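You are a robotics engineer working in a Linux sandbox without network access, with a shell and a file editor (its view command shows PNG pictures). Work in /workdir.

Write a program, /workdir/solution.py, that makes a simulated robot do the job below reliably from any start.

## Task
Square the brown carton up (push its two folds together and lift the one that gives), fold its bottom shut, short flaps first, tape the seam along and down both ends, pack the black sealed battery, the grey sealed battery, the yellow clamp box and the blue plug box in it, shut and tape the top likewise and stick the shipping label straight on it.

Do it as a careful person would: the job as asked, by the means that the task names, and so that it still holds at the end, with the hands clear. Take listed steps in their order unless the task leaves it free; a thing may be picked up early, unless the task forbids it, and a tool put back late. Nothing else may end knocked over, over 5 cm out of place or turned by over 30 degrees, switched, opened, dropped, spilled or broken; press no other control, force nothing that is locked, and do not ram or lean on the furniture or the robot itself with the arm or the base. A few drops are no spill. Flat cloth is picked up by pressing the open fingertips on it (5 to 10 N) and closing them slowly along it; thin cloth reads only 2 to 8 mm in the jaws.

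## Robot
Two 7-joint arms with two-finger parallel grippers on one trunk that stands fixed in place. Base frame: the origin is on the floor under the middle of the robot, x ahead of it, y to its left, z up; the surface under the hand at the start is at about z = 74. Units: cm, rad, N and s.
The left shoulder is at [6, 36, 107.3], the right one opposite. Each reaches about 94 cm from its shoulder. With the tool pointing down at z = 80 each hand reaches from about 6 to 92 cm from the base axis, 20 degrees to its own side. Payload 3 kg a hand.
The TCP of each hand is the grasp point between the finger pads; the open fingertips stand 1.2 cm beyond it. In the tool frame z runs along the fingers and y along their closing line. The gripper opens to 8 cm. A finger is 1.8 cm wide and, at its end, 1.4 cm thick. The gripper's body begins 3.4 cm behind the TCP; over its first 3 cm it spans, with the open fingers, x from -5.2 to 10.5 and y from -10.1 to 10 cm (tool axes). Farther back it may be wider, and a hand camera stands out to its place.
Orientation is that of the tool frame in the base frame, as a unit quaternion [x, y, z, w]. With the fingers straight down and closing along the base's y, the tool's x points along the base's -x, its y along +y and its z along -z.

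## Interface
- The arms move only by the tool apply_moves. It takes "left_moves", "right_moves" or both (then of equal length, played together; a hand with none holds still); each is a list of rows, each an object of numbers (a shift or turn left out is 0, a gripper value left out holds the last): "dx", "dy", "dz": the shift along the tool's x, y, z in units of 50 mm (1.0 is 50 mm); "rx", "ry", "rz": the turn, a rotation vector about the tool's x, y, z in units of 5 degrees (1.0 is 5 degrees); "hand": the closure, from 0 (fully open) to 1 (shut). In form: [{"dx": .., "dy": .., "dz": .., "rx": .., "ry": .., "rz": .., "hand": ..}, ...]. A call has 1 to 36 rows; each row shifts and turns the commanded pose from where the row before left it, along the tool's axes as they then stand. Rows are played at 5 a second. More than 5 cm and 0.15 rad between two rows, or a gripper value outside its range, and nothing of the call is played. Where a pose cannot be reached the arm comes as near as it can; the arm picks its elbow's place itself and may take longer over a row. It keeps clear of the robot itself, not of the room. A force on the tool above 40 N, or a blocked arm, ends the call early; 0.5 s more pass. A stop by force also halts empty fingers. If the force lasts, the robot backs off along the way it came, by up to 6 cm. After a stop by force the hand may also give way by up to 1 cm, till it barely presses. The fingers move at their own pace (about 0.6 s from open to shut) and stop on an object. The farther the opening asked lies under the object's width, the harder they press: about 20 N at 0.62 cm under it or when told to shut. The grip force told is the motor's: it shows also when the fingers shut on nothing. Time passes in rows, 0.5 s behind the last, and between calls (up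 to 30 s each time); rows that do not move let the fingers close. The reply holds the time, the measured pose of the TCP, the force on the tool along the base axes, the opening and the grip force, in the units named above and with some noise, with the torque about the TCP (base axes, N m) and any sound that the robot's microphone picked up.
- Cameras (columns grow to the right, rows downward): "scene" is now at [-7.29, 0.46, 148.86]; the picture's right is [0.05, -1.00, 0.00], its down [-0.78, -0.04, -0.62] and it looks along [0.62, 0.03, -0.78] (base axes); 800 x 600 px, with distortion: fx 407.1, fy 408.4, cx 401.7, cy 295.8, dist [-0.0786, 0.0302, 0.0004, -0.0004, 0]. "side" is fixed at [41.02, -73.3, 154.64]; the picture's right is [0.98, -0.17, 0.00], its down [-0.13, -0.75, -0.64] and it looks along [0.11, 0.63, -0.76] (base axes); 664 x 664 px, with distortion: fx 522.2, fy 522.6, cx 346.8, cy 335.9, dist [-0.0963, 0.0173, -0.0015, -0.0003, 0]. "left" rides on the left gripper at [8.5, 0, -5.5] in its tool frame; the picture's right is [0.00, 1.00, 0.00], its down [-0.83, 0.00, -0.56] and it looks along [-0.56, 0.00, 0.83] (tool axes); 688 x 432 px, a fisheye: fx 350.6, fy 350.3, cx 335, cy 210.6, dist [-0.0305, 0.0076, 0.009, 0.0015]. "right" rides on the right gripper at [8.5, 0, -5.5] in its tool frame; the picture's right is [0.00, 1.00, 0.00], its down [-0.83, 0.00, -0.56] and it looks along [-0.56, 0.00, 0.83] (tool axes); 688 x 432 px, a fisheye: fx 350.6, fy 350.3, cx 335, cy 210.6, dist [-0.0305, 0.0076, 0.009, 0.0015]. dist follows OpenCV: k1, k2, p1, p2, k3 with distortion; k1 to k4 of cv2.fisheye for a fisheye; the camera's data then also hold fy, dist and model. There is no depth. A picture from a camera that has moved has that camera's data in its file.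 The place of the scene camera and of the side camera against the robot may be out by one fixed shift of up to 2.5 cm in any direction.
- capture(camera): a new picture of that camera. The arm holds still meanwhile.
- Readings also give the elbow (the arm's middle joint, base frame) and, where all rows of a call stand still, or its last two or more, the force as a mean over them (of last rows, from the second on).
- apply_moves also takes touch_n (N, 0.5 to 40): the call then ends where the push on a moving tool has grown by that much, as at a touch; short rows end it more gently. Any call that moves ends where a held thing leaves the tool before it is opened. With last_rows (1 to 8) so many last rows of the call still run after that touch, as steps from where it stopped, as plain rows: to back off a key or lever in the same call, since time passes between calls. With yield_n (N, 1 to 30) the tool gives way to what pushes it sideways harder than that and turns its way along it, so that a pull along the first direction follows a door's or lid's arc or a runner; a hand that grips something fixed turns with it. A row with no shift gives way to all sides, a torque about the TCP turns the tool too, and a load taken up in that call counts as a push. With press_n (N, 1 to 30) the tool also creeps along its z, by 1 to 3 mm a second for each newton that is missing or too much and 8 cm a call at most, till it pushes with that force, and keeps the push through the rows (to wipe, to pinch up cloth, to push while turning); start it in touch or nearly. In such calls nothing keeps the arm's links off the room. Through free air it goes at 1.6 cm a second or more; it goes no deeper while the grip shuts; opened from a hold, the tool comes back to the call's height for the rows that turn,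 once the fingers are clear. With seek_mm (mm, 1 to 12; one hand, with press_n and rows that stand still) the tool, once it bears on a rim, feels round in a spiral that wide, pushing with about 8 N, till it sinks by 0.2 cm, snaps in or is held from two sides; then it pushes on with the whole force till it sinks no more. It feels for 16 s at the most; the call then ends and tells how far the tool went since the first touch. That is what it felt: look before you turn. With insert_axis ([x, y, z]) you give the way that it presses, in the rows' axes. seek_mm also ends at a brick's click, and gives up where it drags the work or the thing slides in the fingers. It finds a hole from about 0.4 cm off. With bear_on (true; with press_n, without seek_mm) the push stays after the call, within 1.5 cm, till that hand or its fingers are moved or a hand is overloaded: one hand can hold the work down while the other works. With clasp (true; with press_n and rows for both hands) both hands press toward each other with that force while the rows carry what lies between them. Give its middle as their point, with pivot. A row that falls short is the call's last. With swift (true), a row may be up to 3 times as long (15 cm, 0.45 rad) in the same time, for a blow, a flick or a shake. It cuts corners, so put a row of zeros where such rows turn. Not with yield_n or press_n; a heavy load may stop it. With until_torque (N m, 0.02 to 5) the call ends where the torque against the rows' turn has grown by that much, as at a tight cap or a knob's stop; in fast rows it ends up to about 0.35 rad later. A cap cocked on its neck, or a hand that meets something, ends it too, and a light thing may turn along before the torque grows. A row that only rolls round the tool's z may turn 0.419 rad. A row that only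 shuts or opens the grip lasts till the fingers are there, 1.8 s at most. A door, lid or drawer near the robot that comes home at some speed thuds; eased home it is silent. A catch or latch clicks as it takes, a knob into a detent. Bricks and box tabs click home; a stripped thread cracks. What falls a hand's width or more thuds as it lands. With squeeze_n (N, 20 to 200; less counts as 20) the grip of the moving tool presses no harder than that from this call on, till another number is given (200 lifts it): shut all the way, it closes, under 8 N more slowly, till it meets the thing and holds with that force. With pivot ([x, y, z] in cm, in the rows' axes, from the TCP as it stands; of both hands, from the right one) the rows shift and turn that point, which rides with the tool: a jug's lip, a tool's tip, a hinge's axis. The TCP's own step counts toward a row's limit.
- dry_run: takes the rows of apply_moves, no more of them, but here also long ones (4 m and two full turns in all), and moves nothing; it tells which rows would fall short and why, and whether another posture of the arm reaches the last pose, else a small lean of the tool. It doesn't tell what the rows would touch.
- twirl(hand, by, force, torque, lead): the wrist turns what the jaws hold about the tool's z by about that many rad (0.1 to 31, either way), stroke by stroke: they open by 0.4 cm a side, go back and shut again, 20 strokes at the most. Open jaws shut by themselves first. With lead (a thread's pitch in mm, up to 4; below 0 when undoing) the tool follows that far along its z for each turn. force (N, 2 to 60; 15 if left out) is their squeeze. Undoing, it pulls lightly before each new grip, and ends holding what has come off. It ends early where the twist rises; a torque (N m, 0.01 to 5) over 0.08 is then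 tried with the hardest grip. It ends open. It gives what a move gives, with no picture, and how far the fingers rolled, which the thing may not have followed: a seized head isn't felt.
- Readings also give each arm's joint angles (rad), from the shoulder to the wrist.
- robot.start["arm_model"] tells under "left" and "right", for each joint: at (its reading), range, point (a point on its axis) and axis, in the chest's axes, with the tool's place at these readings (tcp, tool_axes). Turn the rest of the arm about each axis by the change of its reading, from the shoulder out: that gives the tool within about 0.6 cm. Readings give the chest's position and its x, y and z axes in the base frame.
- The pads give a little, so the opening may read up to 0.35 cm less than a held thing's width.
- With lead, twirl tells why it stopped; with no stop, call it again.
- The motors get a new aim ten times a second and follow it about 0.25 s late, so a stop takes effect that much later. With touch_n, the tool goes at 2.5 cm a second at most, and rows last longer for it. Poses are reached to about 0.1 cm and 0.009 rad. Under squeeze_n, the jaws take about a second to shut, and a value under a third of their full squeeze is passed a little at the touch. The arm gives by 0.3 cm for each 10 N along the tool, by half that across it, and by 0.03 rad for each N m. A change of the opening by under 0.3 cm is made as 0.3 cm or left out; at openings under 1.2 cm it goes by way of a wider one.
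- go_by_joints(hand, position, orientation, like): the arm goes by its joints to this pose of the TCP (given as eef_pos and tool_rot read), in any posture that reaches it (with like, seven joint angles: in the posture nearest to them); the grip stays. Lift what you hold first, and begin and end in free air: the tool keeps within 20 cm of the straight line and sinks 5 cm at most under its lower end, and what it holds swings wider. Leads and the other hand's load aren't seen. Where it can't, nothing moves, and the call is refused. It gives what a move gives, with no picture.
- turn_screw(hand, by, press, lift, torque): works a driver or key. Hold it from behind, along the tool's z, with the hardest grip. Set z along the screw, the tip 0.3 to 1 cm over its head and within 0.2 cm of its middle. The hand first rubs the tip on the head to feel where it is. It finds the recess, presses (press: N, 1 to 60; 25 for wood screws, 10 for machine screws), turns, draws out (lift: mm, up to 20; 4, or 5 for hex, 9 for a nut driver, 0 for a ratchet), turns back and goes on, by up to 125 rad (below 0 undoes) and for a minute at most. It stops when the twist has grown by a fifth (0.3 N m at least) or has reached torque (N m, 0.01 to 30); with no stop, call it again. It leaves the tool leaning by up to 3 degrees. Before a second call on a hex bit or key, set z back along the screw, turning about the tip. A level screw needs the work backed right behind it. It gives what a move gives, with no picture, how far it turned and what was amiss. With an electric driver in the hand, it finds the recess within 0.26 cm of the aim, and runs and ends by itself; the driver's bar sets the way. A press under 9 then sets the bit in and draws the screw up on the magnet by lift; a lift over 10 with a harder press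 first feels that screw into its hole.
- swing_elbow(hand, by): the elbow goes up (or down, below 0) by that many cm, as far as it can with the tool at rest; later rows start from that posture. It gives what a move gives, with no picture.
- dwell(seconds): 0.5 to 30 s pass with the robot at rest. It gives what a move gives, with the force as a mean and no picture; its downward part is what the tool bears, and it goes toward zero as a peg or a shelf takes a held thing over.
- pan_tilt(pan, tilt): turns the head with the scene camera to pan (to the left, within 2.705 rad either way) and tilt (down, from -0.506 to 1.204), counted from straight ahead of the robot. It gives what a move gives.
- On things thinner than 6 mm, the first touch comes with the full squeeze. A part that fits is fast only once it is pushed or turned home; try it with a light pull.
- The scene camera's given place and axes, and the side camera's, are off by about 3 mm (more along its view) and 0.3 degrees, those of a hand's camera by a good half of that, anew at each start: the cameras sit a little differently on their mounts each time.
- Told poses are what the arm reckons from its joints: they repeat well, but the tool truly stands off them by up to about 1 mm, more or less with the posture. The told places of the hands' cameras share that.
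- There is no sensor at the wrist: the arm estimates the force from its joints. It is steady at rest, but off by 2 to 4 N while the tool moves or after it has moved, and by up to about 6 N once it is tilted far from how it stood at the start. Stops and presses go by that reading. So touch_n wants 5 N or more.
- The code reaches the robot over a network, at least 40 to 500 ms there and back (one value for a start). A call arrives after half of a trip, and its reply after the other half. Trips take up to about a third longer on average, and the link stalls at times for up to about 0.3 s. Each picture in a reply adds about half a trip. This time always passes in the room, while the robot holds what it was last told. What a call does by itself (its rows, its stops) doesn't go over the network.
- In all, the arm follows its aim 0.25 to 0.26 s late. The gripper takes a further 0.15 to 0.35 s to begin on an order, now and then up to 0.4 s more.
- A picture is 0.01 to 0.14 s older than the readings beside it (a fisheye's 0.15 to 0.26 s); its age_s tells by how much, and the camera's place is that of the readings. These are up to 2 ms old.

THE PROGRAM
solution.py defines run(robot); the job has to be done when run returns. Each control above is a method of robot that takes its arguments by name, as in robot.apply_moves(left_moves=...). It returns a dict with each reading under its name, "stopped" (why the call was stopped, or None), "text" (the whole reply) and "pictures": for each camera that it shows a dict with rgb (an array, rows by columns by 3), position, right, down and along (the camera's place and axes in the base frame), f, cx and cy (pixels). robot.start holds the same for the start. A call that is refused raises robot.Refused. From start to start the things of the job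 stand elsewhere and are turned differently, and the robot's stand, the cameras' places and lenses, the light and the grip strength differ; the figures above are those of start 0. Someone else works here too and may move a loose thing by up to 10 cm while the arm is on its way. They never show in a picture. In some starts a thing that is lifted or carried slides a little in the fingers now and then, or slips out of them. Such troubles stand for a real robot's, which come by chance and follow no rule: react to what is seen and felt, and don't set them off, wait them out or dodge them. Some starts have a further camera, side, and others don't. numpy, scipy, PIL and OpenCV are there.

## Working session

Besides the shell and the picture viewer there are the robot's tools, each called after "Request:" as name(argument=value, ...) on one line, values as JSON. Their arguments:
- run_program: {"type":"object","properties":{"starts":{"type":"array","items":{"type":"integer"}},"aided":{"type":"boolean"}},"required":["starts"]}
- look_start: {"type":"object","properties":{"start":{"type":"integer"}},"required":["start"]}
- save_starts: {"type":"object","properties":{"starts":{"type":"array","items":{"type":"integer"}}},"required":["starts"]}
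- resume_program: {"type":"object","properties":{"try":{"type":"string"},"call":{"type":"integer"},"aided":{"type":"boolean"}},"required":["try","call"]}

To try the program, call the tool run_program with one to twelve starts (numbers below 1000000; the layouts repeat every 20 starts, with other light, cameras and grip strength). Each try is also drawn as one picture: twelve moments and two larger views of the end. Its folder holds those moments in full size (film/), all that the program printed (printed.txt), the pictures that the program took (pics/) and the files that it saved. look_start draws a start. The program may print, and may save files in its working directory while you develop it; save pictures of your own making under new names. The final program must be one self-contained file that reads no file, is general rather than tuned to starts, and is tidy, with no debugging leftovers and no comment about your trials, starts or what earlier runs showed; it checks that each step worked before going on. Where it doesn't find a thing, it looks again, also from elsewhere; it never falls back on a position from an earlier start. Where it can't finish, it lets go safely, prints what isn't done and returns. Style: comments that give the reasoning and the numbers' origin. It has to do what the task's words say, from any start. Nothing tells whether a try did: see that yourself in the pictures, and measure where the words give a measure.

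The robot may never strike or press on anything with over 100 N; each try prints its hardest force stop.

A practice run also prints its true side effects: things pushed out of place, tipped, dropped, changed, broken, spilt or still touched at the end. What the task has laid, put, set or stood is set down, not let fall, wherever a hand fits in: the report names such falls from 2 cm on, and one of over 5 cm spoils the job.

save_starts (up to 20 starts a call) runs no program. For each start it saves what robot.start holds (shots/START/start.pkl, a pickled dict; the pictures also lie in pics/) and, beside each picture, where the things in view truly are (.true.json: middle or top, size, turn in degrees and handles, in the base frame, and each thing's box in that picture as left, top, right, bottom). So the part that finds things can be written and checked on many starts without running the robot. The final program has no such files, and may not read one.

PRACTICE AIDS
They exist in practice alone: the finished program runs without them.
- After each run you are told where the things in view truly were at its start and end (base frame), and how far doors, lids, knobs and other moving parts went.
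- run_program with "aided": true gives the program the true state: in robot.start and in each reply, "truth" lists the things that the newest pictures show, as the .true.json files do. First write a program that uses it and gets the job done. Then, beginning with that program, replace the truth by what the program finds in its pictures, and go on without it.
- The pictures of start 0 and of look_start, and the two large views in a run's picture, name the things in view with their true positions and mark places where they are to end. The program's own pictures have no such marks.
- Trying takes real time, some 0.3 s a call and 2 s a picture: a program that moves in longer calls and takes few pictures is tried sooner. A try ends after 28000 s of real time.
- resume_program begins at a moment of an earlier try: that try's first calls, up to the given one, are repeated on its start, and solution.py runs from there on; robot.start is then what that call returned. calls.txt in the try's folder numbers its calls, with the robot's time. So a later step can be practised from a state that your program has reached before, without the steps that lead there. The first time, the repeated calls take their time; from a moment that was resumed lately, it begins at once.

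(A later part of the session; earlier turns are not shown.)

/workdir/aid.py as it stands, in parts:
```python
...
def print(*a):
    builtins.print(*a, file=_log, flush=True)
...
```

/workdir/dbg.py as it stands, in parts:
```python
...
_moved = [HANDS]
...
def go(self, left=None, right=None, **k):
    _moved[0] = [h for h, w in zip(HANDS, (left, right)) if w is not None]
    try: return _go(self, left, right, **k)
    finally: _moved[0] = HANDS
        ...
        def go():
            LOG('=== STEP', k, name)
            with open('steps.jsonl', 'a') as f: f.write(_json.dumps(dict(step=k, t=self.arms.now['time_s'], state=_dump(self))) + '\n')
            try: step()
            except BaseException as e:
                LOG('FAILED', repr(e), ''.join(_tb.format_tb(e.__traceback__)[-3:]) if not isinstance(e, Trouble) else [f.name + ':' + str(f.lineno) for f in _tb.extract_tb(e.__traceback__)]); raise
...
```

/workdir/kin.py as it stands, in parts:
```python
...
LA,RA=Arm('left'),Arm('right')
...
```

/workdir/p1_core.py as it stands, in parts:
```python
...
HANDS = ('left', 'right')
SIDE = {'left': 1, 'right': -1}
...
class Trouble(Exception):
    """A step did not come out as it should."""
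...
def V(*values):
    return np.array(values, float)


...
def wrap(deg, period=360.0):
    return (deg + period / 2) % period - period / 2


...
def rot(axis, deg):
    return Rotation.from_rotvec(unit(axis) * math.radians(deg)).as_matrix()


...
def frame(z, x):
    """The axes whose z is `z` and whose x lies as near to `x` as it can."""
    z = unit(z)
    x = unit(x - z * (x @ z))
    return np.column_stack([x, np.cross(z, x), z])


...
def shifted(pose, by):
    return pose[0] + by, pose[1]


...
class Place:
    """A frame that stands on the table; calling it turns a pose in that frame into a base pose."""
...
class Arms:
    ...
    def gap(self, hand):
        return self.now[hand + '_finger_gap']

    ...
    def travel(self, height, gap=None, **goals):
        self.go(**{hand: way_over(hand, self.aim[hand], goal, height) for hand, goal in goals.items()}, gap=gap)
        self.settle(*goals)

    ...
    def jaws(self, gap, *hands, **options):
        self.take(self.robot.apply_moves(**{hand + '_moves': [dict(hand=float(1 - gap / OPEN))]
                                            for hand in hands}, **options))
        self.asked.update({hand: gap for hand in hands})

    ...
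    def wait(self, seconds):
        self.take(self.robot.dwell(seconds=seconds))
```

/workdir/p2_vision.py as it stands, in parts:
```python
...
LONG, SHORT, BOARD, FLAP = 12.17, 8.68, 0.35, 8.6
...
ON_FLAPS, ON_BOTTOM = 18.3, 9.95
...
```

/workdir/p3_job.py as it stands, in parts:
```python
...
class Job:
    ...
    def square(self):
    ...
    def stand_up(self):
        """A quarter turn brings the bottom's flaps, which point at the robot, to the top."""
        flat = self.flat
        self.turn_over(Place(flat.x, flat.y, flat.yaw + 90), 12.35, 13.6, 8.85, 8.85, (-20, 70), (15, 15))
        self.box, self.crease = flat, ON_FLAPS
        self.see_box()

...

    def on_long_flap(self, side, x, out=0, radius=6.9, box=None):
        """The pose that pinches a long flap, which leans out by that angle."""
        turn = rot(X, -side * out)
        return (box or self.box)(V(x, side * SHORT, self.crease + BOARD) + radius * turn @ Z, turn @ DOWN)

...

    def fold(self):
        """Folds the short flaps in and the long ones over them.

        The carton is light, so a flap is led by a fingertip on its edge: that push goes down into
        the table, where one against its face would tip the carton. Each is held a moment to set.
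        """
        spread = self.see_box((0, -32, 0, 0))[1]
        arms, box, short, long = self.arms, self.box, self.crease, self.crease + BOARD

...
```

```bash
cd /workdir && cat dbg.py; cat kin.py; cat vt.py; cat col.py; ls runs | tail -5
```

```text
# ===== practice-only logging =====
import sys as _sys, json as _json, time as _time, traceback as _tb
_log = open('log.txt', 'w')
def LOG(*a): print(*a, file=_log, flush=True)
_T = {}
_J0 = solid.__code__.co_firstlineno - 6
def _carton():
    o = []
    for n, v in _T.items():
        if n == 'brown carton inside': o.append('B%s/%d' % (v['top'], v['yaw']))
        elif n == 'brown carton' and abs(v['tilt'] - 90) > 1: o.append('C%s/%d/t%d' % (v['centre'], v['yaw'], v['tilt']))
        elif n.endswith('flap') and 1.5 <= abs(v['now']) and abs(v['now'] - 90) > 1.5: o.append('%s=%d' % (''.join(w[:1] if w != 'back' else 'k' for w in n.split()[2:4]), round(v['now'])))
        elif n.endswith('left wall'): o.append('w=%d' % v['now'])
    return ' '.join(sorted(o)).replace(', ', ',')
def _where():
    f = _sys._getframe(2)
    while f.f_code.co_name in ('go', 'one', 'travel', 'jaws', 'bear', 'wait', 'take', 'view', '<listcomp>', '<dictcomp>'): f = f.f_back
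    return '%s:%d' % (f.f_code.co_name[:9], f.f_lineno - _J0)
_take = Arms.take
_prev = ''
_moved = [HANDS]
_go = Arms.go
def go(self, left=None, right=None, **k):
    _moved[0] = [h for h, w in zip(HANDS, (left, right)) if w is not None]
    try: return _go(self, left, right, **k)
    finally: _moved[0] = HANDS
Arms.go = go
def _logged(self, reply):
    _take(self, reply)
    if reply.get('truth') is not None:
        _T.clear(); _T.update({t['name']: t for t in reply['truth']})
    if reply.get('pictures'):
        LOG('%6.1f %s PIC %s' % (self.now['time_s'], _where(), list(reply['pictures'])))
        with open('pics.jsonl', 'a') as f: f.write(_json.dumps(dict(t=reply.get('time_s'), at=_where(), cam=list(reply['pictures']), truth=reply.get('truth'), gap={h: self.gap(h) for h in HANDS}, state=_dump(_job[0]))) + '\n')
        return reply
    global _prev
    c = _carton(); c, _prev = ('' if c == _prev else c), c
    L = self.now; r = lambda v: '[' + ','.join('%.0f' % x for x in v) + ']'; q = lambda v: '[' + ','.join('%.1f' % x for x in v) + ']'
    short = [k[:12] + str(reply[k]) for k in reply if 'out of reach' in k]
    LOG('%6.1f' % L['time_s'], _where(), *['%s%s F%s g%.1f' % (h[0].upper(), q(L[h + '_eef_pos']), r(L[h + '_force']), L[h + '_finger_gap']) for h in HANDS if h in _moved[0]], c,
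        reply.get('heard') or '', ('!! ' + reply['stopped'][11:130].replace('the force on the tool changed by as much as was asked', 'TOUCH').split('; the comm')[0]) if reply.get('stopped') else '', *short)
    return reply
Arms.take = _logged
def _dump(o):
    if isinstance(o, Job): return {k: _dump(v) for k, v in vars(o).items() if k not in ('robot', 'arms')}
    if isinstance(o, Place): return ['#P', float(o.x), float(o.y), float(o.yaw)]
    if isinstance(o, Item): return ['#I', o.name, _dump(o.place), list(o.size)]
    if isinstance(o, np.ndarray): return ['#A', o.tolist()]
    if isinstance(o, dict): return {k: _dump(v) for k, v in o.items()}
    if isinstance(o, (list, tuple)): return [_dump(v) for v in o]
    return o.item() if isinstance(o, np.generic) else o
def _load(o):
    if isinstance(o, dict): return {k: _load(v) for k, v in o.items()}
    if isinstance(o, list) and o and o[0] == '#P': return Place(*o[1:])
    if isinstance(o, list) and o and o[0] == '#I': return Item(o[1], _load(o[2]), tuple(o[3]))
    if isinstance(o, list) and o and o[0] == '#A': return np.array(o[1])
    if isinstance(o, list): return [_load(v) for v in o]
    return o
def _tr(n):
    t = _T.get(n); return t and '%s %s t%s' % (t.get('centre') or t.get('top'), t['yaw'], t.get('tilt'))
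def _wrap(owner, name, show):
    f = getattr(owner, name) if owner else globals()[name]
    def g(*a, **k):
        r = f(*a, **k); LOG('       >', name, show(r, *a)); return r
    setattr(owner, name, g) if owner else globals().__setitem__(name, g)
_wrap(Job, 'see_flat', lambda r, j: (j.flat, _tr('brown carton')))
_wrap(Job, 'see_tube', lambda r, j: (j.flat, round(r), _tr('brown carton'), _carton()))
_wrap(Job, 'see_box', lambda r, j, *a: (j.box, np.round(r), _carton()))
_wrap(Job, 'still_there', lambda r, j, n: (r, n, j.items[n].place, j.items[n].size, _tr(n)))
_wrap(Job, 'find_item', lambda r, j, n, *a: (n, j.items[n].place, j.items[n].size, _tr(n)))
_wrap(Job, 'choose_station', lambda r, j: (j.station, j.start))
_wrap(Job, 'take_gun', lambda r, j: (j.gun, _tr('red tape gun')))
_wrap(Job, 'take_label', lambda r, j: (j.label, _tr('shipping label')))
_wrap(Job, 'feel', lambda r, j, *a: (np.round(r, 2), np.round(j.roller_at(), 2)))
_wrap(Job, 'put_in', lambda r, j, i, *a: (r, i.name, _tr(i.name)))
_wrap(Arms, 'reaches', lambda r, a, h, w: (r, np.round(w[-1][0]), np.round(w[-1][1][:, 2], 1)))
_refine = refine
def refine(*a, **k):
    r = _refine(*a, **k)
    if _sys._getframe(1).f_code.co_name in ('see_box', 'see_tube', 'survey'): LOG('       > refine', np.round(r[0], 1), 'fit %.2f' % r[1])
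    return r
_job = [None]
_steps = Job.steps
def _all_steps(self):
    _job[0] = self
    if RESUME: vars(self).update(_load(RESUME['state']))
    def logged(k, name, step):
        def go():
            LOG('=== STEP', k, name)
            with open('steps.jsonl', 'a') as f: f.write(_json.dumps(dict(step=k, t=self.arms.now['time_s'], state=_dump(self))) + '\n')
            try: step()
            except BaseException as e:
                LOG('FAILED', repr(e), ''.join(_tb.format_tb(e.__traceback__)[-3:]) if not isinstance(e, Trouble) else [f.name + ':' + str(f.lineno) for f in _tb.extract_tb(e.__traceback__)]); raise
        return name, go
    return [logged(k, *s) for k, s in enumerate(_steps(self))][RESUME['step'] if RESUME else 0:LAST + 1]
Job.steps = _all_steps
import pickle, numpy as np, math
from base import *
from scipy.optimize import least_squares
S0=pickle.load(open('/workdir/shots/0/start.pkl','rb'))
CH=np.array(S0['chest position'])
def rod(a,t):
    K=np.array([[0,-a[2],a[1]],[a[2],0,-a[0]],[-a[1],a[0],0]]); return np.eye(3)+math.sin(t)*K+(1-math.cos(t))*K@K
class Arm:
    def __init__(s,h):
        m=S0['arm_model'][h]; s.at=np.array(m['at']); s.rng=np.array(m['range']); s.pt=np.array(m['point'])+CH
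        s.ax=np.array([unit(a) for a in m['axis']]); s.tcp=np.array(m['tcp'])+CH; s.T=Rot.from_matrix(np.array(m['tool_axes']).T).as_matrix()
    def fk(s,q):
        R=np.eye(3); t=np.zeros(3); P=[]; A=[]
        for i in range(7):
            P.append(R@s.pt[i]+t); A.append(R@s.ax[i])
            Q=rod(s.ax[i],q[i]-s.at[i]); t=t+R@(s.pt[i]-Q@s.pt[i]); R=R@Q
        return R@s.tcp+t, R@s.T, np.array(P), np.array(A)
    def margin(s,q): return np.minimum(q-s.rng[:,0], s.rng[:,1]-q)
    def step(s,q,p,R,n=8):
        for _ in range(n):
            a,B,P,A=s.fk(q); e=np.r_[(p-a)/30, Rot.from_matrix(R@B.T).as_rotvec()]
            J=np.vstack([np.cross(A,a-P).T/30, A.T]); Ji=J.T@np.linalg.inv(J@J.T+1e-4*np.eye(6))
            lo=np.maximum(0,0.6-(q-s.rng[:,0])); hi=np.maximum(0,0.6-(s.rng[:,1]-q))
            g=(lo-hi)*0.3+0.004*(s.at-q)
            dq=Ji@e+(np.eye(7)-Ji@J)@g; dq*=min(1,0.3/np.abs(dq).max())
            q=np.clip(q+dq,s.rng[:,0],s.rng[:,1])
        a,B,P,A=s.fk(q)
        return q, np.linalg.norm(p-a), math.degrees(Rot.from_matrix(R@B.T).magnitude())
    def follow(s,way,q=None,verbose=True):
        q=s.at.copy() if q is None else q; p,R=s.fk(q)[:2]; out=[]
        for a,B in way:
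            w=Rot.from_matrix(R.T@B).as_rotvec(); n=max(1,math.ceil(np.linalg.norm(a-p)/3),math.ceil(np.linalg.norm(w)/.12)); we=wr=0; mm=9
            for k in range(1,n+1):
                q,e,r=s.step(q,p+(a-p)*k/n,R@Rot.from_rotvec(w*k/n).as_matrix()); we=max(we,e); wr=max(wr,r); mm=min(mm,s.margin(q).min())
            p,R=a,B; P=s.fk(q)[2]; out.append((we,wr,mm))
            if verbose: print(np.round(a,0),'err %.1f %.0f'%(we,wr),'q',np.round(q,2),'m%d %.2f'%(s.margin(q).argmin()+1,mm),'elb',np.round(P[3]),'wr',np.round(P[4]))
        s.q=q; return np.array(out)
LA,RA=Arm('left'),Arm('right')
def tilt(d, t): return d*math.sin(math.radians(t)) - Z*math.cos(math.radians(t))
exec(open('p1_core.py').read()+open('p2_vision.py').read())
import json,glob,time,sys
def pic(f):
    d=json.load(open(f[:-4]+'.json')); d['rgb']=cv2.imread(f)[...,::-1].copy(); return d
def hv(f,gap=8):
    d=pic(f); A=np.array([d['right'],d['down'],d['along']]).T@np.array([[0,1,0],[-.8268,0,-.5625],[-.5625,0,.8268]]); return View(d,hand=(A,gap))
def truth(run):
    o={}
    for k,v in json.load(open(run+'/truth.json')).items():
        for t in v or []: o[t['name']]=t
    return o
def draw(view,shapes,k=1):
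    im=np.clip(view.rgb*170,0,255).astype(np.uint8)[...,::-1].copy(); im[view.seen<.99]//=2
    if k!=1: im=cv2.resize(im,None,fx=k,fy=k,interpolation=cv2.INTER_CUBIC)
    for f in shapes:
        *w,n=outline(view,f,2.5)
        for u in view.project(on_edges(f,*w)): cv2.circle(im,tuple(np.round((u+.5)*k-.5).astype(int).tolist()),0,(0,255,0),-1)
    return im
def err(p,t,off=0,per=360): return '%5.1f %5.1f %4.0f'%(p.x-t['centre'][0],p.y-t['centre'][1],wrap(p.yaw-t['yaw']-off,per))
RUNS=sorted(glob.glob('runs/050_*'),key=lambda s:int(s.split('start')[1]))
from base import *
def tilt(d, t): return d*math.sin(math.radians(t)) - Z*math.cos(math.radians(t))
def at(p, R, off): return (p - R @ V(*off), R)
def bx(name,p,R,lo,hi):
    lo,hi=V(*lo),V(*hi); return (name,p+R@((lo+hi)/2),R,(hi-lo)/2)
def hand(pose,gap=0,n=''):
    p,R=pose; g=gap/2
    return [bx(n+'f1',p,R,(-.9,g,-1.5),(.9,g+1.4,1.2)),bx(n+'f2',p,R,(-.9,-g-1.4,-1.5),(.9,-g,1.2)),
      bx(n+'f1b',p,R,(-1.05,g,-3.4),(1.05,g+2.7,-1.5)),bx(n+'f2b',p,R,(-1.05,-g-2.7,-3.4),(1.05,-g,-1.5)),
      bx(n+'body',p,R,(-2,-10.3,-11),(2,10.3,-3.4)),bx(n+'small',p,R,(-5.2,-2.5,-8.3),(-2,2.5,-4.7)),
      bx(n+'cam',p,R,(7.7,-1.2,-8.5),(10.7,1.2,-5.3)),bx(n+'brk',p,R,(2,-1.2,-10),(8,1.2,-7.5)),bx(n+'wrist',p,R,(-4.4,-4.4,-30),(4.4,4.4,-11))]
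def carton(c,H,fl=(0,0,0,0),R=np.eye(3),base=0):
    # fl: +Y long, -Y long, +X short, -X short
    o=[]
    for s,a in ((1,fl[0]),(-1,fl[1])):
        o.append(bx('wL%d'%s,c,R,(-12.35,s*8.68-.18,base),(12.35,s*8.68+.18,H+.35)))
        o.append(bx('fL%d'%s,c+R@V(0,s*8.68,H+.35),R@rot(X,s*a),(-12,-.18,0),(12,.18,8.6)))
    for s,a in ((1,fl[2]),(-1,fl[3])):
        o.append(bx('wS%d'%s,c,R,(s*12.17-.18,-8.85,base),(s*12.17+.18,8.85,H)))
        o.append(bx('fS%d'%s,c+R@V(s*12.17,0,H),R@rot(Y,-s*a),(-.18,-8.2,0),(.18,8.2,8.6)))
    return o
def pts(b,d=.6):
    _,c,R,h=b; g=[np.linspace(-k,k,max(2,int(2*k/d)+2)) for k in h]; P=np.stack(np.meshgrid(*g),-1).reshape(-1,3)
    P=P[(np.abs(np.abs(P)-h)<1e-6).any(1)]; return c+P@R.T
def sd(P,b):
    _,c,R,h=b; q=np.abs((P-c)@R)-h; return np.linalg.norm(np.maximum(q,0),axis=1)+np.minimum(q.max(1),0)
def clear(A,B,skip=()):
    best=(99,'','')
    for a in A:
        if any(a[0].endswith(s) for s in skip): continue
        P=None
        for b in B:
            if np.linalg.norm(a[1]-b[1])-np.linalg.norm(a[3])-np.linalg.norm(b[3])>min(best[0],6): continue
            if P is None: P=pts(a)
            d=min(sd(P,b).min(),sd(pts(b),a).min())
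            if d<best[0]: best=(round(d,1),a[0],b[0])
    return '%.1f %s/%s'%best
def gunpose(p,T=-X,n=-38,grip=(-5.5,-1.83)):
    """tool pose and gun frame with the roller's axis at p; surface normal n deg in the gun frame points down"""
    a=math.radians(-n); gx=-Z*math.cos(a)-T*math.sin(a); gz=np.cross(Z,T); G=frame(gz,x=gx)
    o=p-G@V(14.2,-4.98,0); return (o+G@V(*grip,0),frame(-gz,x=-gx)),(o,G)
def gun(oG):
    o,G=oG; o2=o+G@V(3.73,.97,0)
    return [bx('handle',o,G,(-15.4,-3.1,-1.6),(-2,-.6,1.6))]+[bx('roll',o2,G@rot(Z,a),(-5.2,-1.4,-2.9),(5.2,1.4,2.9)) for a in range(0,180,30)]+[bx('neck',o+G@V(14.2,-4.98,0),G@rot(Z,142),(-1.2,-1.4,-2.9),(8,1.4,2.9))]
050_start7
050_start8
050_start9
051_start5
052_start5
```

```bash
cd /workdir && W=200 ./lg 052; ls runs/052_start5 runs/052_start5/film; tail -20 runs/052_start5/calls.txt; python3 -c "
from kin import *
print(LA.rng, RA.rng, LA.at, RA.at)"
```

```text
=== STEP 2 standing it up
 143.2 turn_over:469 L[51.8,38.0,88.1] F[1,1,-0] g7.2 R[52.2,-0.4,88.0] F[0,-1,0] g7.2 B[47.7,18.6,82.8]/-89 C[52.1,18.6,74.2]/-89/t0 w=93  
 144.6 turn_over:470 L[51.9,33.4,83.1] F[0,1,-1] g7.2 R[52.2,4.0,83.2] F[-1,-0,1] g7.2   
 146.0 turn_over:473 L[51.9,32.5,83.2] F[1,11,1] g7.2 R[52.3,5.0,83.2] F[0,-10,2] g7.2 B[47.8,18.6,82.8]/-89 C[52.2,18.7,74.2]/-89/t0 w=90  
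 151.4 turn_over:481 L[52.4,32.4,89.0] F[-0,10,0] g7.2 R[52.8,4.9,89.0] F[-1,-9,-1] g7.2 B[52.2,18.6,93.3]/-89 w=90  
 153.6 turn_over:483 L[52.2,33.2,87.8] F[0,0,-1] g7.2 R[52.5,4.1,87.9] F[2,1,0] g7.2 B[52.0,18.6,92.1]/-90 w=90  
 155.2 turn_over:484 L[52.1,37.9,92.8] F[0,0,-0] g7.2 R[52.5,-0.6,92.7] F[0,-1,0] g7.2   
 163.0 watch:86 L[45.7,32.3,113.2] F[1,0,1] g8.0 R[45.4,-3.3,114.7] F[-1,-0,0] g8.0   
 164.3 watch:86 L[45.4,31.9,113.5] F[0,0,0] g8.0 R[45.0,-3.4,115.0] F[1,-1,-1] g8.0   
 164.3 watch:88 PIC ['left']
 164.3 watch:88 PIC ['right']
       > refine [ 51.8  18.8 -88.9  -0.3  -0.2  -0.4  -1.5   2. ] fit 0.80
       > see_box ((51.8, 18.8, -88.9 deg), array([-0., -0., -1.,  2.]), 'B[52.0,18.6,92.1]/-90 w=90')
=== STEP 3 folding the bottom
 168.2 pinch:507 L[60.6,19.1,104.6] F[-0,0,2] g4.5   
 169.6 pinch:508 L[60.4,19.0,99.6] F[0,-0,2] g4.5   
 171.3 pinch:509 L[60.5,19.0,99.6] F[-1,-1,1] g0.3 R[45.0,-3.5,115.1] F[1,-0,-1] g8.0 B[51.8,18.6,92.1]/-89 w=90  
 175.6 spread_fl:521 L[52.0,15.7,99.5] F[-1,-0,1] g0.3 B[48.3,7.5,92.1]/0 w=76  
 178.6 pinch:507 R[44.2,-2.3,109.2] F[-1,1,-1] g4.5 B[48.4,7.5,92.1]/0 w=77   right hand orow 10 (row 10: the arm would meet the other arm; short by 0.7 cm and 0.122 rad)
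FAILED Trouble('right hand out of reach, approached as far as the arm can row 10 (row 10: the arm would meet the other arm; short by 0.7 cm and 0.122 rad)') ['go:1681', 'fold_bottom:1343', 'spread_fla
runs/052_start5:
calls.txt
film
film.png
log.txt
pics
pics.jsonl
printed.txt
solution.py
steps.jsonl

runs/052_start5/film:
00_0s.png
01_16s.png
02_28s.png
03_41s.png
04_54s.png
05_65s.png
06_85s.png
07_104s.png
08_127s.png
09_145s.png
10_163s.png
11_179s.png
59 111.2 s apply_moves
60 114.1 s apply_moves
61 126.7 s dwell
62 129.9 s apply_moves
63 136.2 s apply_moves
64 143.2 s apply_moves
65 144.6 s apply_moves
66 146.0 s apply_moves
67 151.4 s apply_moves
68 153.6 s apply_moves
69 155.2 s apply_moves
70 163.0 s apply_moves
71 164.3 s apply_moves
72 164.4 s capture
73 164.7 s capture
74 168.2 s apply_moves
75 169.6 s apply_moves
76 171.3 s apply_moves
77 175.6 s apply_moves
78 178.6 s apply_moves
[[-2.86234  2.86234]
 [-1.72788  1.72788]
 [-2.86234  2.86234]
 [ 0.10472  3.03687]
 [-2.86234  2.86234]
 [-0.57596  3.12414]
 [-3.64774  2.07694]] [[-2.86234  2.86234]
 [-1.72788  1.72788]
 [-2.86234  2.86234]
 [ 0.10472  3.03687]
 [-2.86234  2.86234]
 [-0.57596  3.12414]
 [-3.64774  2.07694]] [ 0.16354 -0.3269   0.13142  2.35602  0.04695  1.11003  0.26738] [ 8.77900e-02  7.19100e-02  1.08200e-02  2.11482e+00 -8.70000e-04
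  9.54520e-01  9.89600e-02]
```

```bash
cd /workdir && cat e8.py | head -120; sed -n '/^def run/,$p' runs/024*/solution.py | head -80
```

```text
ITEMS=['black sealed battery','grey sealed battery','yellow clamp box','blue plug box']
def run(robot):
    b = Bot(robot)
    o,u,v = cframe(b)
    lay={37:13,49:5,58:17,46:15}[round(o[0])]
    x0,y0={13:(50,12),5:(52,14),17:(52,14),15:(52,12)}[lay]
    def P(a, bb, h): return o + a*u + bb*v + h*Z
    for n,to,yaw in {13:[(2,(72,48),0)],5:[(0,(76,48),0)],17:[(0,(78,50),0)],15:[(0,(75,46),90),(3,(64,50),90),(1,(78,30),0)]}[lay]:
        for i in range(2):
            if np.hypot(*(V(*T(b)[ITEMS[n]]['centre'][:2])-to))>2: move_item(b,ITEMS[n],to,yaw)
    b.go(left=(V(50,30,95),DOWN),step=4.5,turn=8)
    Rl=frame(-Z,x=-u); Rr=frame(-Z,x=u)
    b.go(left=[(P(-9,0,14),Rl),(P(-9,0,2.5),Rl)], right=[(P(11,0,14),Rr),(P(11,0,2.9),Rr)], hand=0, step=4.5); b.show()
    b.go(left=(P(-9,0,1.0),Rl), step=.3, touch_n=7)
    b.go(right=(P(11,0,1.0),Rr), step=.3, touch_n=7)
    pl,pr=b.pose('left')[0]-.35*Z,b.pose('right')[0]-.35*Z
    b.go(left=(pl,Rl),right=(pr,Rr)); st(b,'pressed')
    a=-90-math.degrees(math.atan2(u[1],u[0])); o2=V(x0,y0,74)
    def D(t): Q=rot(Z,a*t); c=o+(o2-o)*t; return (c+Q@(pl-o),Q@Rl),(c+Q@(pr-o),Q@Rr)
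    ts=(.25,.5,.75,1)
    b.go(left=[D(t)[0] for t in ts],right=[D(t)[1] for t in ts],step=1.5,turn=3); st(b,'drag')
    b.go(left=(D(1)[0][0]+9*Z,None),right=(D(1)[1][0]+9*Z,None))
    o,u,v = cframe(b)
    def RR(t): return frame(tilt(-u, t), x=-u+.01*Z)
    def RL(t): return frame(tilt(u, t), x=-u-.01*Z)
    C=(0.9,0,1.2); CL=(-0.9,0,1.2); M=(0,0,1.2)
    def Lp(t,a=-12.1,h=.12): return at(P(a,0,h+1.8*math.sin(math.radians(t))), RL(t), CL)
    b.go(left=[Lp(5,-12.6,8),Lp(5,-12.6,1.2)], right=[at(P(30.,0,9), RR(12), C),at(P(30.,0,2), RR(12), C)], hand=0.2, step=4, turn=8)
    b.go(left=Lp(5,-12.3), right=at(P(29.6,0,1.1), RR(12), C))
    b.go(right=at(P(27.5,0,1.1), RR(12), C), step=.25, touch_n=8)
    p,R=b.pose('right'); a0=(p+R@V(*C)-o)@u; print('a0',a0)
    A=a0-41.0
    def Rp(phi,th,dd=0,t=12,off=(0,0)):
        f=math.radians(phi); x,z=24+17*math.cos(f),17*math.sin(f); d=math.hypot(x,z)+dd; ps=math.atan2(z,x)+math.radians(th)
        return at(P(A+d*math.cos(ps)+off[0],0,.48+d*math.sin(ps)+off[1]),RR(t),C)
    b.go(right=[Rp(*a) for a in [(2,0,-.4),(4,.5,-.7),(8,1,-.7),(14,2,-.6),(22,2,-.4),(30,2,-.3)]], step=.5); st(b,30)
    if wall(b)<10: return
    ph=(40,50,60,70,76,81)
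    b.go(left=[Lp(t,-12.5) for t in (12,20,26,28,28,28)], right=[Rp(f,th,0,12-max(0,f-40)*.17) for f,th in zip(ph,(1,1,1,.7,.4,0))], step=1.5, turn=5); st(b,81)
    r=b.go(right=[b.cmd['right']]*4, press_n=10, bear_on=True); st(b,'press'); print(r['text'])
    b.go(left=[Lp(28,-14,1),Lp(20,-33,22)], step=3, turn=7); st(b,'left away'); b.show()
    p0,R0=b.cmd['right']=b.pose('right'); f0=math.radians(81)
    def arc(f,dz=0): f=math.radians(f); return (p0+17*(math.cos(f)-math.cos(f0))*u+(17*(math.sin(f)-math.sin(f0))+dz)*Z,R0)
    b.go(right=[arc(f) for f in (85,90,95,100)], step=1.5); st(b,100)
    for top in (132,137,142):
        ph=list(range(105,top,5))+[top]
        b.go(right=[arc(f,.15) for f in ph], step=1.5); st(b,top)
        b.go(right=[arc(f,.25) for f in ph[::-1]+[100,95,90]], step=1.5); st(b,90)
        b.go(right=[arc(88,.5),arc(88,1.2)], step=.3); b.still(n=5); st(b,'free')
        f=wall(b)
        if f>84 or top==142: break
        b.go(right=[arc(f,1.2),arc(f,0)], step=1); st(b,'again')
        b.go(right=[arc(g,0) for g in np.linspace(f,100,5)], step=1.5); st(b,100)
    b.go(right=(b.cmd['right'][0]+4*Z,None)); b.take(robot.dwell(seconds=4)); st(b,'dwell')
    if wall(b)<70: return
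    o,u,v = cframe(b)
    L,Rr=frame(u,x=Z),frame(-u,x=Z)
    def both(g,h): return dict(left=at(P(-12.35-g,0,h),L,M), right=at(P(12.35+g,0,h),Rr,M))
    b.go(left=(P(-24,0,22),frame(tilt(u,30),x=-v)), right=at(P(19,0,22),RR(45),M),step=4,turn=8)
    b.go(**both(5,14), hand=0.1, step=4,turn=8); b.go(**both(1,11.5), step=2); st(b,'near'); b.show()
    b.go(**both(-.4,11.5), step=.4); st(b,'clasp')
    l0,r0=b.cmd['left'],b.cmd['right']; c=P(0,0,8.85)
    def turn(p,a,h): Q=rot(-u,a); return (c+(h-8.85)*Z+Q@(p[0]-c),Q@p[1])
    for seq in ([(0,10.5),(15,13.7),(30,16),(45,17.4)],[(60,17.6),(75,16.8),(90,14.6)]):
        b.go(left=[turn(l0,*s) for s in seq], right=[turn(r0,*s) for s in seq], step=2.5, turn=5); st(b,'turn %s'%(seq[-1],))
    l1,r1=b.cmd['left'],b.cmd['right']
    b.go(left=(l1[0]-.9*Z,l1[1]), right=(r1[0]-.9*Z,r1[1]), step=.4); st(b,'down')
    b.go(left=(l1[0]-.9*Z-u*1.,l1[1]), right=(r1[0]-.9*Z+u*1.,r1[1]), step=.4); st(b,'release')
    b.go(left=(l1[0]-.9*Z-u*6,l1[1]), right=(r1[0]-.9*Z+u*6,r1[1]), step=2); st(b,'away')
    b.take(robot.dwell(seconds=3)); st(b,'dwell','scene'); print(th(b,'brown carton'))
def run(robot):
    b = Bot(robot); b.snap('scene'); c,yaw=box(b); sb(b,'start')
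    p=c+8.68*X; R0=frame(-Z,x=-Y); c2=V(50,4,74); HL=18.65; H=18.3
    b.go(right=[(p+29.5*Z,R0),(p+25.6*Z,R0)],hand=.5,step=3,turn=8); b.grip('right',1,squeeze_n=30); sb(b,'pinch')
    def Q(a,h=25.6): q=rot(Z,-a); return (c+(c2-c)*min(1,a/90)+q@(p-c)+h*Z,q@R0)
    b.go(right=[Q(a) for a in list(range(15,91,15))],step=2.5,turn=5); sb(b,'yaw')
    c=c2; hinge=c-8.68*Y+HL*Z; p0,R0=Q(90)
    def B(a): q=rot(X,a); return (hinge+q@(p0-hinge)-.1*Z,q@R0)
    for a in (20,40,60): b.go(right=B(a),step=1,turn=4); sb(b,'out %d'%a)
    R=frame(tilt(-Y,15),x=-Y); b.grip('left',1)
    for s in (1,-1):
        def F(a,r):
            a=math.radians(a); q=c+s*X*(12.17-r*math.sin(a)+.17*math.cos(a))+(H+r*math.cos(a)+.17*math.sin(a))*Z-1.5*Y
            return at(q+s*X*1.3,R,(-.9,0,1.2))
        b.go(left=[(F(-15,8)[0]+3*Z,R),F(-12,7.5)],step=3,turn=8)
        b.go(left=[F(a,r) for a,r in ((0,7.3),(15,7.2),(30,7),(45,6.8))],step=1.2); sb(b,45)
        b.go(left=[F(a,r) for a,r in ((60,6.8),(75,7),(90,7.3))],step=1.2); sb(b,90)
        for a,r in ((100,7.7),(110,8.1),(117,8.4)):
            r=b.go(left=F(a,r),step=.5,touch_n=12); sb(b,a)
            if r['stopped']: break
        b.take(robot.dwell(seconds=8 if s==1 else 3)); sb(b,'held')
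        b.go(left=[F(a,r) for a,r in ((90,7.3),(70,7),(50,9),(30,12))],step=1.5); sb(b,'up','scene')
```

View /workdir/runs/052_start5/film.png

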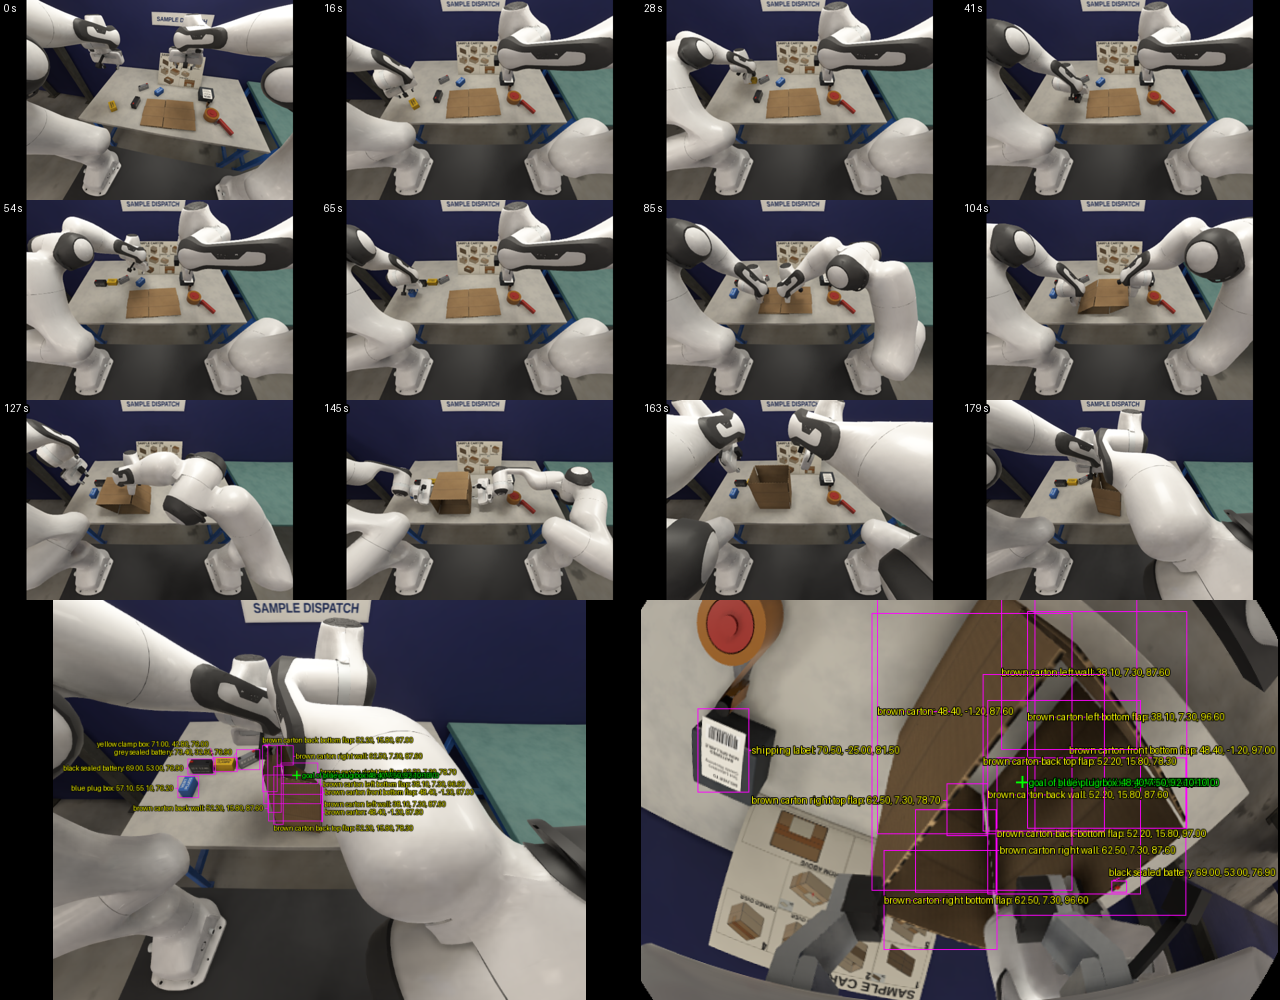

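```bash
cd /workdir && head -c 2500 runs/052_start5/printed.txt; for r in 024 038 039 044; do ls -d runs/${r}*; done; sed -n '/^def run/,$p' runs/038*/solution.py | head -70; cat runs/024*/printed.txt | head -30 | cut -c1-220
```

```text
Stopped: right hand out of reach, approached as far as the arm can row 10 (row 10: the arm would meet the other arm; short by 0.7 cm and 0.122 rad). Not done: folding the bottom, taping the bottom, turning the carton over, packing it, folding the top, taping the top, sticking the label on.
runs/024_start5
runs/038_start5
runs/039_start5
runs/044_start5
def run(robot):
    b = Bot(robot); c=V(49.4,3.25,74)
    grip=V(46.03,-35.32,76.95); R=frame(-Z,x=-yawv(35)); p,RL=b.cmd['left']=b.pose('left')
    r=b.go(right=[gunpose(V(31,-4,98),n=-35),gunpose(V(40,-13,98),n=-25),gunpose(V(62,-20,92),n=-8),(grip+30*Z,R),(grip+1*Z,R)],left=[(p+5*Z,RL),(p+8*Z+12*Y,RL),(p+8*Z+16*Y,RL),(p+8*Z+16*Y,RL),(p+8*Z+16*Y,RL)],step=3.5)
    if r['stopped']: return
    b.go(right=(grip,R),step=.5); b.grip('right',.4); b.go(right=(grip+18*Z,R),step=4); b.snap('scene'); print(th(b,'red tape gun'))
    def hh(th):
        t=math.radians(th); return max(12.35*math.sin(t)+11.2*math.cos(t),12.35*math.sin(t)-7.6*math.cos(t))
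    def both(th,half,dz=0): 
        return [cp(sg,c+(hh(th)+dz)*Z,half,th-180,-30+52*th/180) for sg in (1,-1)]
    def go(tag,*a,**k):
        w=[both(*x) for x in a]; r=b.go(left=[x[0] for x in w],right=[x[1] for x in w],**k); sb(b,tag); print('   ',b.last['left_joint angles'],b.last['right_joint angles'],th(b,'brown carton')); return r['stopped']
    b.go(right=[(c-24*Y+24*Z,frame(tilt(Y,50),x=-X))],step=4,turn=8)
    if go('pre',(0,15,7),hand=.1,step=4,turn=8): return
    if go('near',(0,9.8),step=2): return
    if go('clasp',(0,8.45),step=.4): return
    for a in (range(0,91,15),range(105,181,15)):
        if go(a[-1],*[(t,8.45,1.2) for t in a],step=2,turn=6): return
    go('down',(180,8.45,0.1),step=.4); go('free',(180,9.6,.1),step=.5); go('away',(180,14,5),step=2); sb(b,'','scene side')
    for t in T(b).values():
        if t['name'].startswith('brown'): print({k:v for k,v in t.items() if k in('name','centre','pivot','top')})
```

```bash
cd /workdir && cat e10.py | head -60; sed -n '/^def run/,$p' runs/039*/solution.py | head -30;  sed -n '/^def run/,$p' runs/044*/solution.py | head -40
```

```text
def run(robot):
    b = Bot(robot); c=V(49.4,3.25,74); H=9.95; HL=10.3
    def go(tag,**k):
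        r=b.go(**k)
        if tag not in ('over','above','up','low','out') or r['stopped']: sb(b,tag)
        return r['stopped']
    R0=frame(-Z,x=Y)
    def pin(s,x,a=0,r=6.8):
        q=rot(X,-s*a); return (c+x*X+s*8.68*Y+HL*Z+q@V(0,0,r),q@DOWN)
    go('52',right=pin(-1,-5,52),step=1,turn=4)
    b.grip('left',.6); go('off',left=pin(1,5,0,16),step=4); b.snap('scene'); sb(b,'','side'); print(box(b))
    def inb(x,h,roll=0,y=-2.65): return (c+V(x,y,h),rot(Y,-roll)@R0)
    def reach(roll): f=math.radians(abs(roll)); return 11.6-10.3*math.cos(f)+3.4*math.sin(f)
    for name,s,roll,far in (('yellow clamp box',1,0,1),('blue plug box',-1,18,1),('black sealed battery',-1,18,0),('grey sealed battery',1,3,0)):
        b.snap('scene'); t=T(b)[name]; p=V(*t['centre']); L,W,h=t['size']; d=1.0 if h>5 else .6
        a=yawv(t['yaw']); a=a if a@V(-1,1,0)>0 else -a; R=frame(-Z,x=a); g=V(p[0],p[1],74+h-d)
        if go('over',left=[(V(p[0],p[1],100),R),(g+5*Z,R)],hand=0,step=4.5,turn=8): return
        b.go(left=(g,R),step=2); b.still('left'); f0=b.force('left'); b.grip('left',1,squeeze_n=60)
        b.go(left=(V(p[0],p[1],101),R),step=4); b.still('left'); print(name,'weight',b.force('left')-f0,b.gap('left'))
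        f=math.radians(roll); z=.7+(h-d)*math.cos(f)+W/2*math.sin(f); x=reach(roll); top=.7+h
        if go('above',left=[inb(0,27,y=-3.5)],step=4,turn=8): return
        if go('in',left=[inb(0,11,y=-3.5),inb(0,z+2),inb(s*x,z+1,s*roll)],step=2,turn=5): return
        go('set',left=inb(s*x,z-.05,s*roll),step=.4)
        b.take(robot.apply_moves(left_moves=[dict(hand=k) for k in np.linspace(1-W/8,max(0,1-(W+(3 if roll>5 else .9))/8),4)]))
        if go('up',left=[inb(s*x,top+2.8,s*roll),inb(-s*.9,top+2)],step=1,turn=5): return
        if far:
            b.grip('left',1)
            if s>0:
                if go('low',left=[inb(-reach(20),top+2.2,-20),inb(-reach(20),top+.5,-20)],step=1,turn=5): return
                if go('mid',left=[inb(-1.0,top+.1,0)],step=.5,turn=4): return
            elif go('low',left=[inb(.9,top-.6)],step=1): return
            if go('push',left=[inb(s*1.3,top-.6,0 if s>0 else -4)],step=.6,turn=4): return
            b.take(robot.apply_moves(left_moves=[dict(hand=k) for k in np.linspace(.9,0,10)])); sb(b,'open'); b.grip('left',.5)
        go('out',left=[inb(0,top+2),inb(0,11,y=-3.3),inb(0,27,y=-3.3)],step=3); b.snap('left'); print(th(b,name))
    go('40',right=pin(-1,-5,38),step=1,turn=4); b.grip('right',.6)
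    go('off',right=[pin(-1,-5,38,14),(c-30*Y+28*Z,DOWN)],step=4,turn=8); b.snap('left'); sb(b,'','scene')
    for n in T(b):
        if n.endswith(('box','battery')): print(th(b,n))
def run(robot):
    b = Bot(robot); c=V(49.45,3.25,74); H=9.95; HL=10.3
    def pin(s,x,a=0,r=6.8):
        q=rot(X,-s*a); return (c+x*X+s*8.68*Y+HL*Z+q@V(0,0,r),q@DOWN)
    def go(tag,**k):
        r=b.go(**k); sb(b,tag); return r['stopped']
    if go('up',left=[(c+20*Y+24*Z,frame(tilt(-Y,40),x=-X)),pin(1,5,0,13)],right=[(c-20*Y+24*Z,frame(tilt(Y,40),x=-X)),pin(-1,-5,0,13)],hand=.5,step=4,turn=8): return
    if go('down',left=pin(1,5),right=pin(-1,-5),step=2): return
    b.take(robot.apply_moves(left_moves=[dict(hand=1)],right_moves=[dict(hand=1)],squeeze_n=60))
    if go('62',right=[pin(-1,-5,a) for a in (15,30,45,62)],step=1,turn=4): return
    b.take(robot.dwell(seconds=5))
    go('32',right=[pin(-1,-5,a) for a in (47,32)],step=1,turn=4)
    b.take(robot.apply_moves(left_moves=[dict(hand=.6)],right_moves=[dict(hand=.6)]))
    go('off',left=[pin(1,5,0,14),pin(1,5,0,16)],right=[pin(-1,-5,32,14),(c-30*Y+28*Z,DOWN)],step=4,turn=8)
    b.snap('scene'); sb(b,'splayed','side'); c,yaw=box(b); print(c,yaw)
    R0=frame(-Z,x=Y)
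    def inb(x,h,roll=0,y=-2.65): return (c+V(x,y,h),rot(Y,-roll)@R0)
    for name,s,far in (('yellow clamp box',1,1),('blue plug box',-1,1),('black sealed battery',1,0),('grey sealed battery',-1,None)):
        b.snap('scene'); t=T(b)[name]; p=V(*t['centre']); L,W,h=t['size']; d=1.0 if h>5 else .6
        a=yawv(t['yaw']); a=a if a@V(-1,1,0)>0 else -a; R=frame(-Z,x=a); g=V(p[0],p[1],74+h-d)
        if go('over',left=[(V(p[0],p[1],100),R),(g+5*Z,R)],hand=0,step=4.5,turn=8): return
        b.go(left=(g,R),step=2); b.still('left'); f0=b.force('left'); b.grip('left',1,squeeze_n=60)
        b.go(left=(V(p[0],p[1],101),R),step=4); b.still('left'); print(name,'weight',b.force('left')-f0,b.gap('left'))
        z=.7+h-d
        if go('above',left=[inb(0,27,y=-3.5)],step=4,turn=8): return
        if go('in',left=[inb(0,11,y=-3.5),inb(0,z+2),inb(s*.9,z+1)],step=2): return
        go('set',left=inb(s*.9,z-.1),step=.4)
        b.grip('left',1-(W+1.2)/8)
        if far is None: go('out',left=[inb(s*.9,z+3),inb(0,11,y=-3.3),inb(0,24,y=-3.3)],step=2); break
        b.go(left=inb(s*.9,.7+h+1.8),step=2); b.grip('left',1)
def run(robot):
    b = Bot(robot); c=V(49.25,3.3,74); H=9.95; HL=H+.35
    def go(tag,**k):
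        r=b.go(**k); sb(b,tag); return r['stopped']
    def J(): print('   ',b.last['left_joint angles'],b.last['right_joint angles'])
    R=frame(tilt(Y,20),x=Y)
    if go('park',left=(c+22*Y+(H+18)*Z,frame(-Z,x=Y-X)),right=(c-14*Y+(H+16)*Z,R),hand=1,step=4.5,turn=8): return
    for s in (1,-1):
        def F(a,r=8.6,dz=0):
            a=math.radians(a); return at(c+s*X*(12.17-r*math.sin(a))+(H+r*math.cos(a)+dz)*Z,R,(-.9,0,1.2))
        b.go(right=[F(0,12),F(0,9.3)],step=3,turn=8)
        if go(108,right=[F(a,8.6,-.3) for a in (0,5,10,20,30,45,60,75,90,100,108)],step=.8): return
        b.take(robot.dwell(seconds=3))
        go('up',right=[F(a,r) for a,r in ((90,8.6),(70,8.6),(50,10),(30,13))],step=1.5); J()
    Rh=frame(tilt(Y,25),x=Y)
    def Hd(h): return at(c-2.8*Y+(H+h)*Z,Rh,(-.9,0,1.2))
    b.go(right=[Hd(12),Hd(5)],hand=0,step=3)
    go('hold',right=Hd(-.2),step=1)
    d=rot(Z,-35)@X; Re=frame(tilt(d,20),x=-d)
    def E(a,r=8.6,dz=-.3):
        a=math.radians(a); return at(c-9.5*X+Y*(8.68-r*math.sin(a))+Z*(HL+r*math.cos(a)+dz),Re,(.9,0,1.2))
    if go('over',left=[E(0,13),E(0,9.5)],step=3): return
    J()
    if go(44,left=[E(k) for k in (0,5,10,20,30,44)],step=.8): return
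    Rp=frame(tilt(Y,50),x=Y)
    def P(a,r=6.8):
        a=math.radians(a)
        return at(c+4*X-Y*(8.68-r*math.sin(a)+.18*math.cos(a))+Z*(HL+r*math.cos(a)+.18*math.sin(a)),Rp,(.9 if a<math.radians(40) else -.9,0,1.2))
    if go('out',right=[(Hd(6)[0]-2*Y,None),(Hd(14)[0]-8*Y,None),P(-50,14)],step=4,turn=8): return
    b.grip('right',.7)
    if go(89,left=[E(k) for k in (52,60,70,80)]+[E(89,8.4,.1)],right=[P(-50,14)]*3+[P(-50,10),P(-50,7.2)],step=.8): return
    b.take(robot.dwell(seconds=3))
    Rq=frame(tilt(-Y,30),x=Y)
    def Q(h,y=3,x=-2): return at(c+x*X+y*Y+Z*(HL+.18+h),Rq,(.9,0,1.2))
    if go('over',left=[E(70,8.6,.2),E(50,9,.3),E(40,13),Q(11,6),Q(6,3.5)],step=3): return
    go('down',left=[Q(3,3.5),Q(.2)],step=.8)
    b.go(left=[b.cmd['left']]*5, press_n=8, bear_on=True); sb(b,'press'); J()
    for a in ((-35,-15,0),(15,30,45),(60,75,88)):
        if go(a[-1],right=[P(k,6.8 if k<50 else 6) for k in a],step=1): return
    b.take(robot.dwell(seconds=5)); b.cmd['left']=b.pose('left')
```

```bash
cd /workdir && python3 - <<'E'
s=open('p3_job.py').read()
a=s.index("    def on_long_flap(self"); b=s.index("    def fold(self):")
new='''    def on_long_flap(self, hand, out=0, radius=6.9, box=None):
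        """The pose that pinches that hand's long flap, which leans out by that angle.

        The hands take opposite ends, their cameras turned away from each other.
        """
        side = SIDE[hand]
        turn = rot(X, -side * out)
        return (box or self.box)(V(6 if side > 0 else -8, side * SHORT, self.crease + BOARD) + radius * turn @ Z,
                                 turn @ frame(-Z, side * X))

    def spread_flap(self, hold):
        """Carries the carton onto the station by both long flaps, which keeps it square. The right
        hand then bends its flap outward, so that it stays out of the way, and holds it at `hold`."""
        arms, box, station = self.arms, self.box, self.station
        arms.travel(self.crease + 14, 4.5, **{hand: self.on_long_flap(hand, 0, 12) for hand in HANDS})
        arms.go(**{hand: self.on_long_flap(hand) for hand in HANDS}, step=1.5)
        arms.jaws(0, *HANDS, squeeze_n=60)
        if not all(0.1 < arms.gap(hand) < 0.8 for hand in HANDS):
            arms.jaws(4.5, *HANDS)
            raise Trouble('the fingers missed a flap')
        turn = wrap(station.yaw - box.yaw)
        route = [Place(*(box.origin * (1 - t) + station.origin * t)[:2], box.yaw + turn * t) for t in np.linspace(0, 1, 7)]
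        arms.go(**{hand: [shifted(self.on_long_flap(hand, box=place), 0.6 * Z) for place in route]
                   + [self.on_long_flap(hand, box=station)] for hand in HANDS}, step=2, turn=5)
        self.box = station
        arms.go(right=[self.on_long_flap('right', out) for out in (16, 32, 48, 64)], step=1, turn=4)
        arms.wait(6)
        arms.go(right=[self.on_long_flap('right', out) for out in ((64 + hold) / 2, hold)], step=1, turn=4)
        arms.jaws(3.2, 'left')
        arms.go(left=self.on_long_flap('left', 0, 14))

    def release_flap(self, hold):
        self.arms.go(right=[self.on_long_flap('right', out) for out in ((hold + 34) / 2, 34)], step=1, turn=4)
        self.arms.jaws(3.2, 'right')
        self.arms.go(right=self.on_long_flap('right', 34, 14))

'''
s=s[:a]+new+s[b:]
s=s.replace('''        self.box, self.crease = flat, ON_FLAPS
''','''        self.box, self.crease = Place(flat.x, flat.y, flat.yaw + 180), ON_FLAPS
''')
open('p3_job.py','w').write(s)
s=open('dbg.py').read()
s=s.replace("""reply.get('heard') or '', (""","""*(['J' + ''.join(q(L[h + '_joint angles']) for h in HANDS if h in _moved[0])] if JOINTS and _sys._getframe(2).f_code.co_name == 'travel' or short else []), reply.get('heard') or '', (""")
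s=s.replace("_T = {}\n","_T = {}\nJOINTS = True\n",1)
open('dbg.py','w').write(s)
E
./mk last=4 052 2
```

```text
try 052_start5 call 63
```

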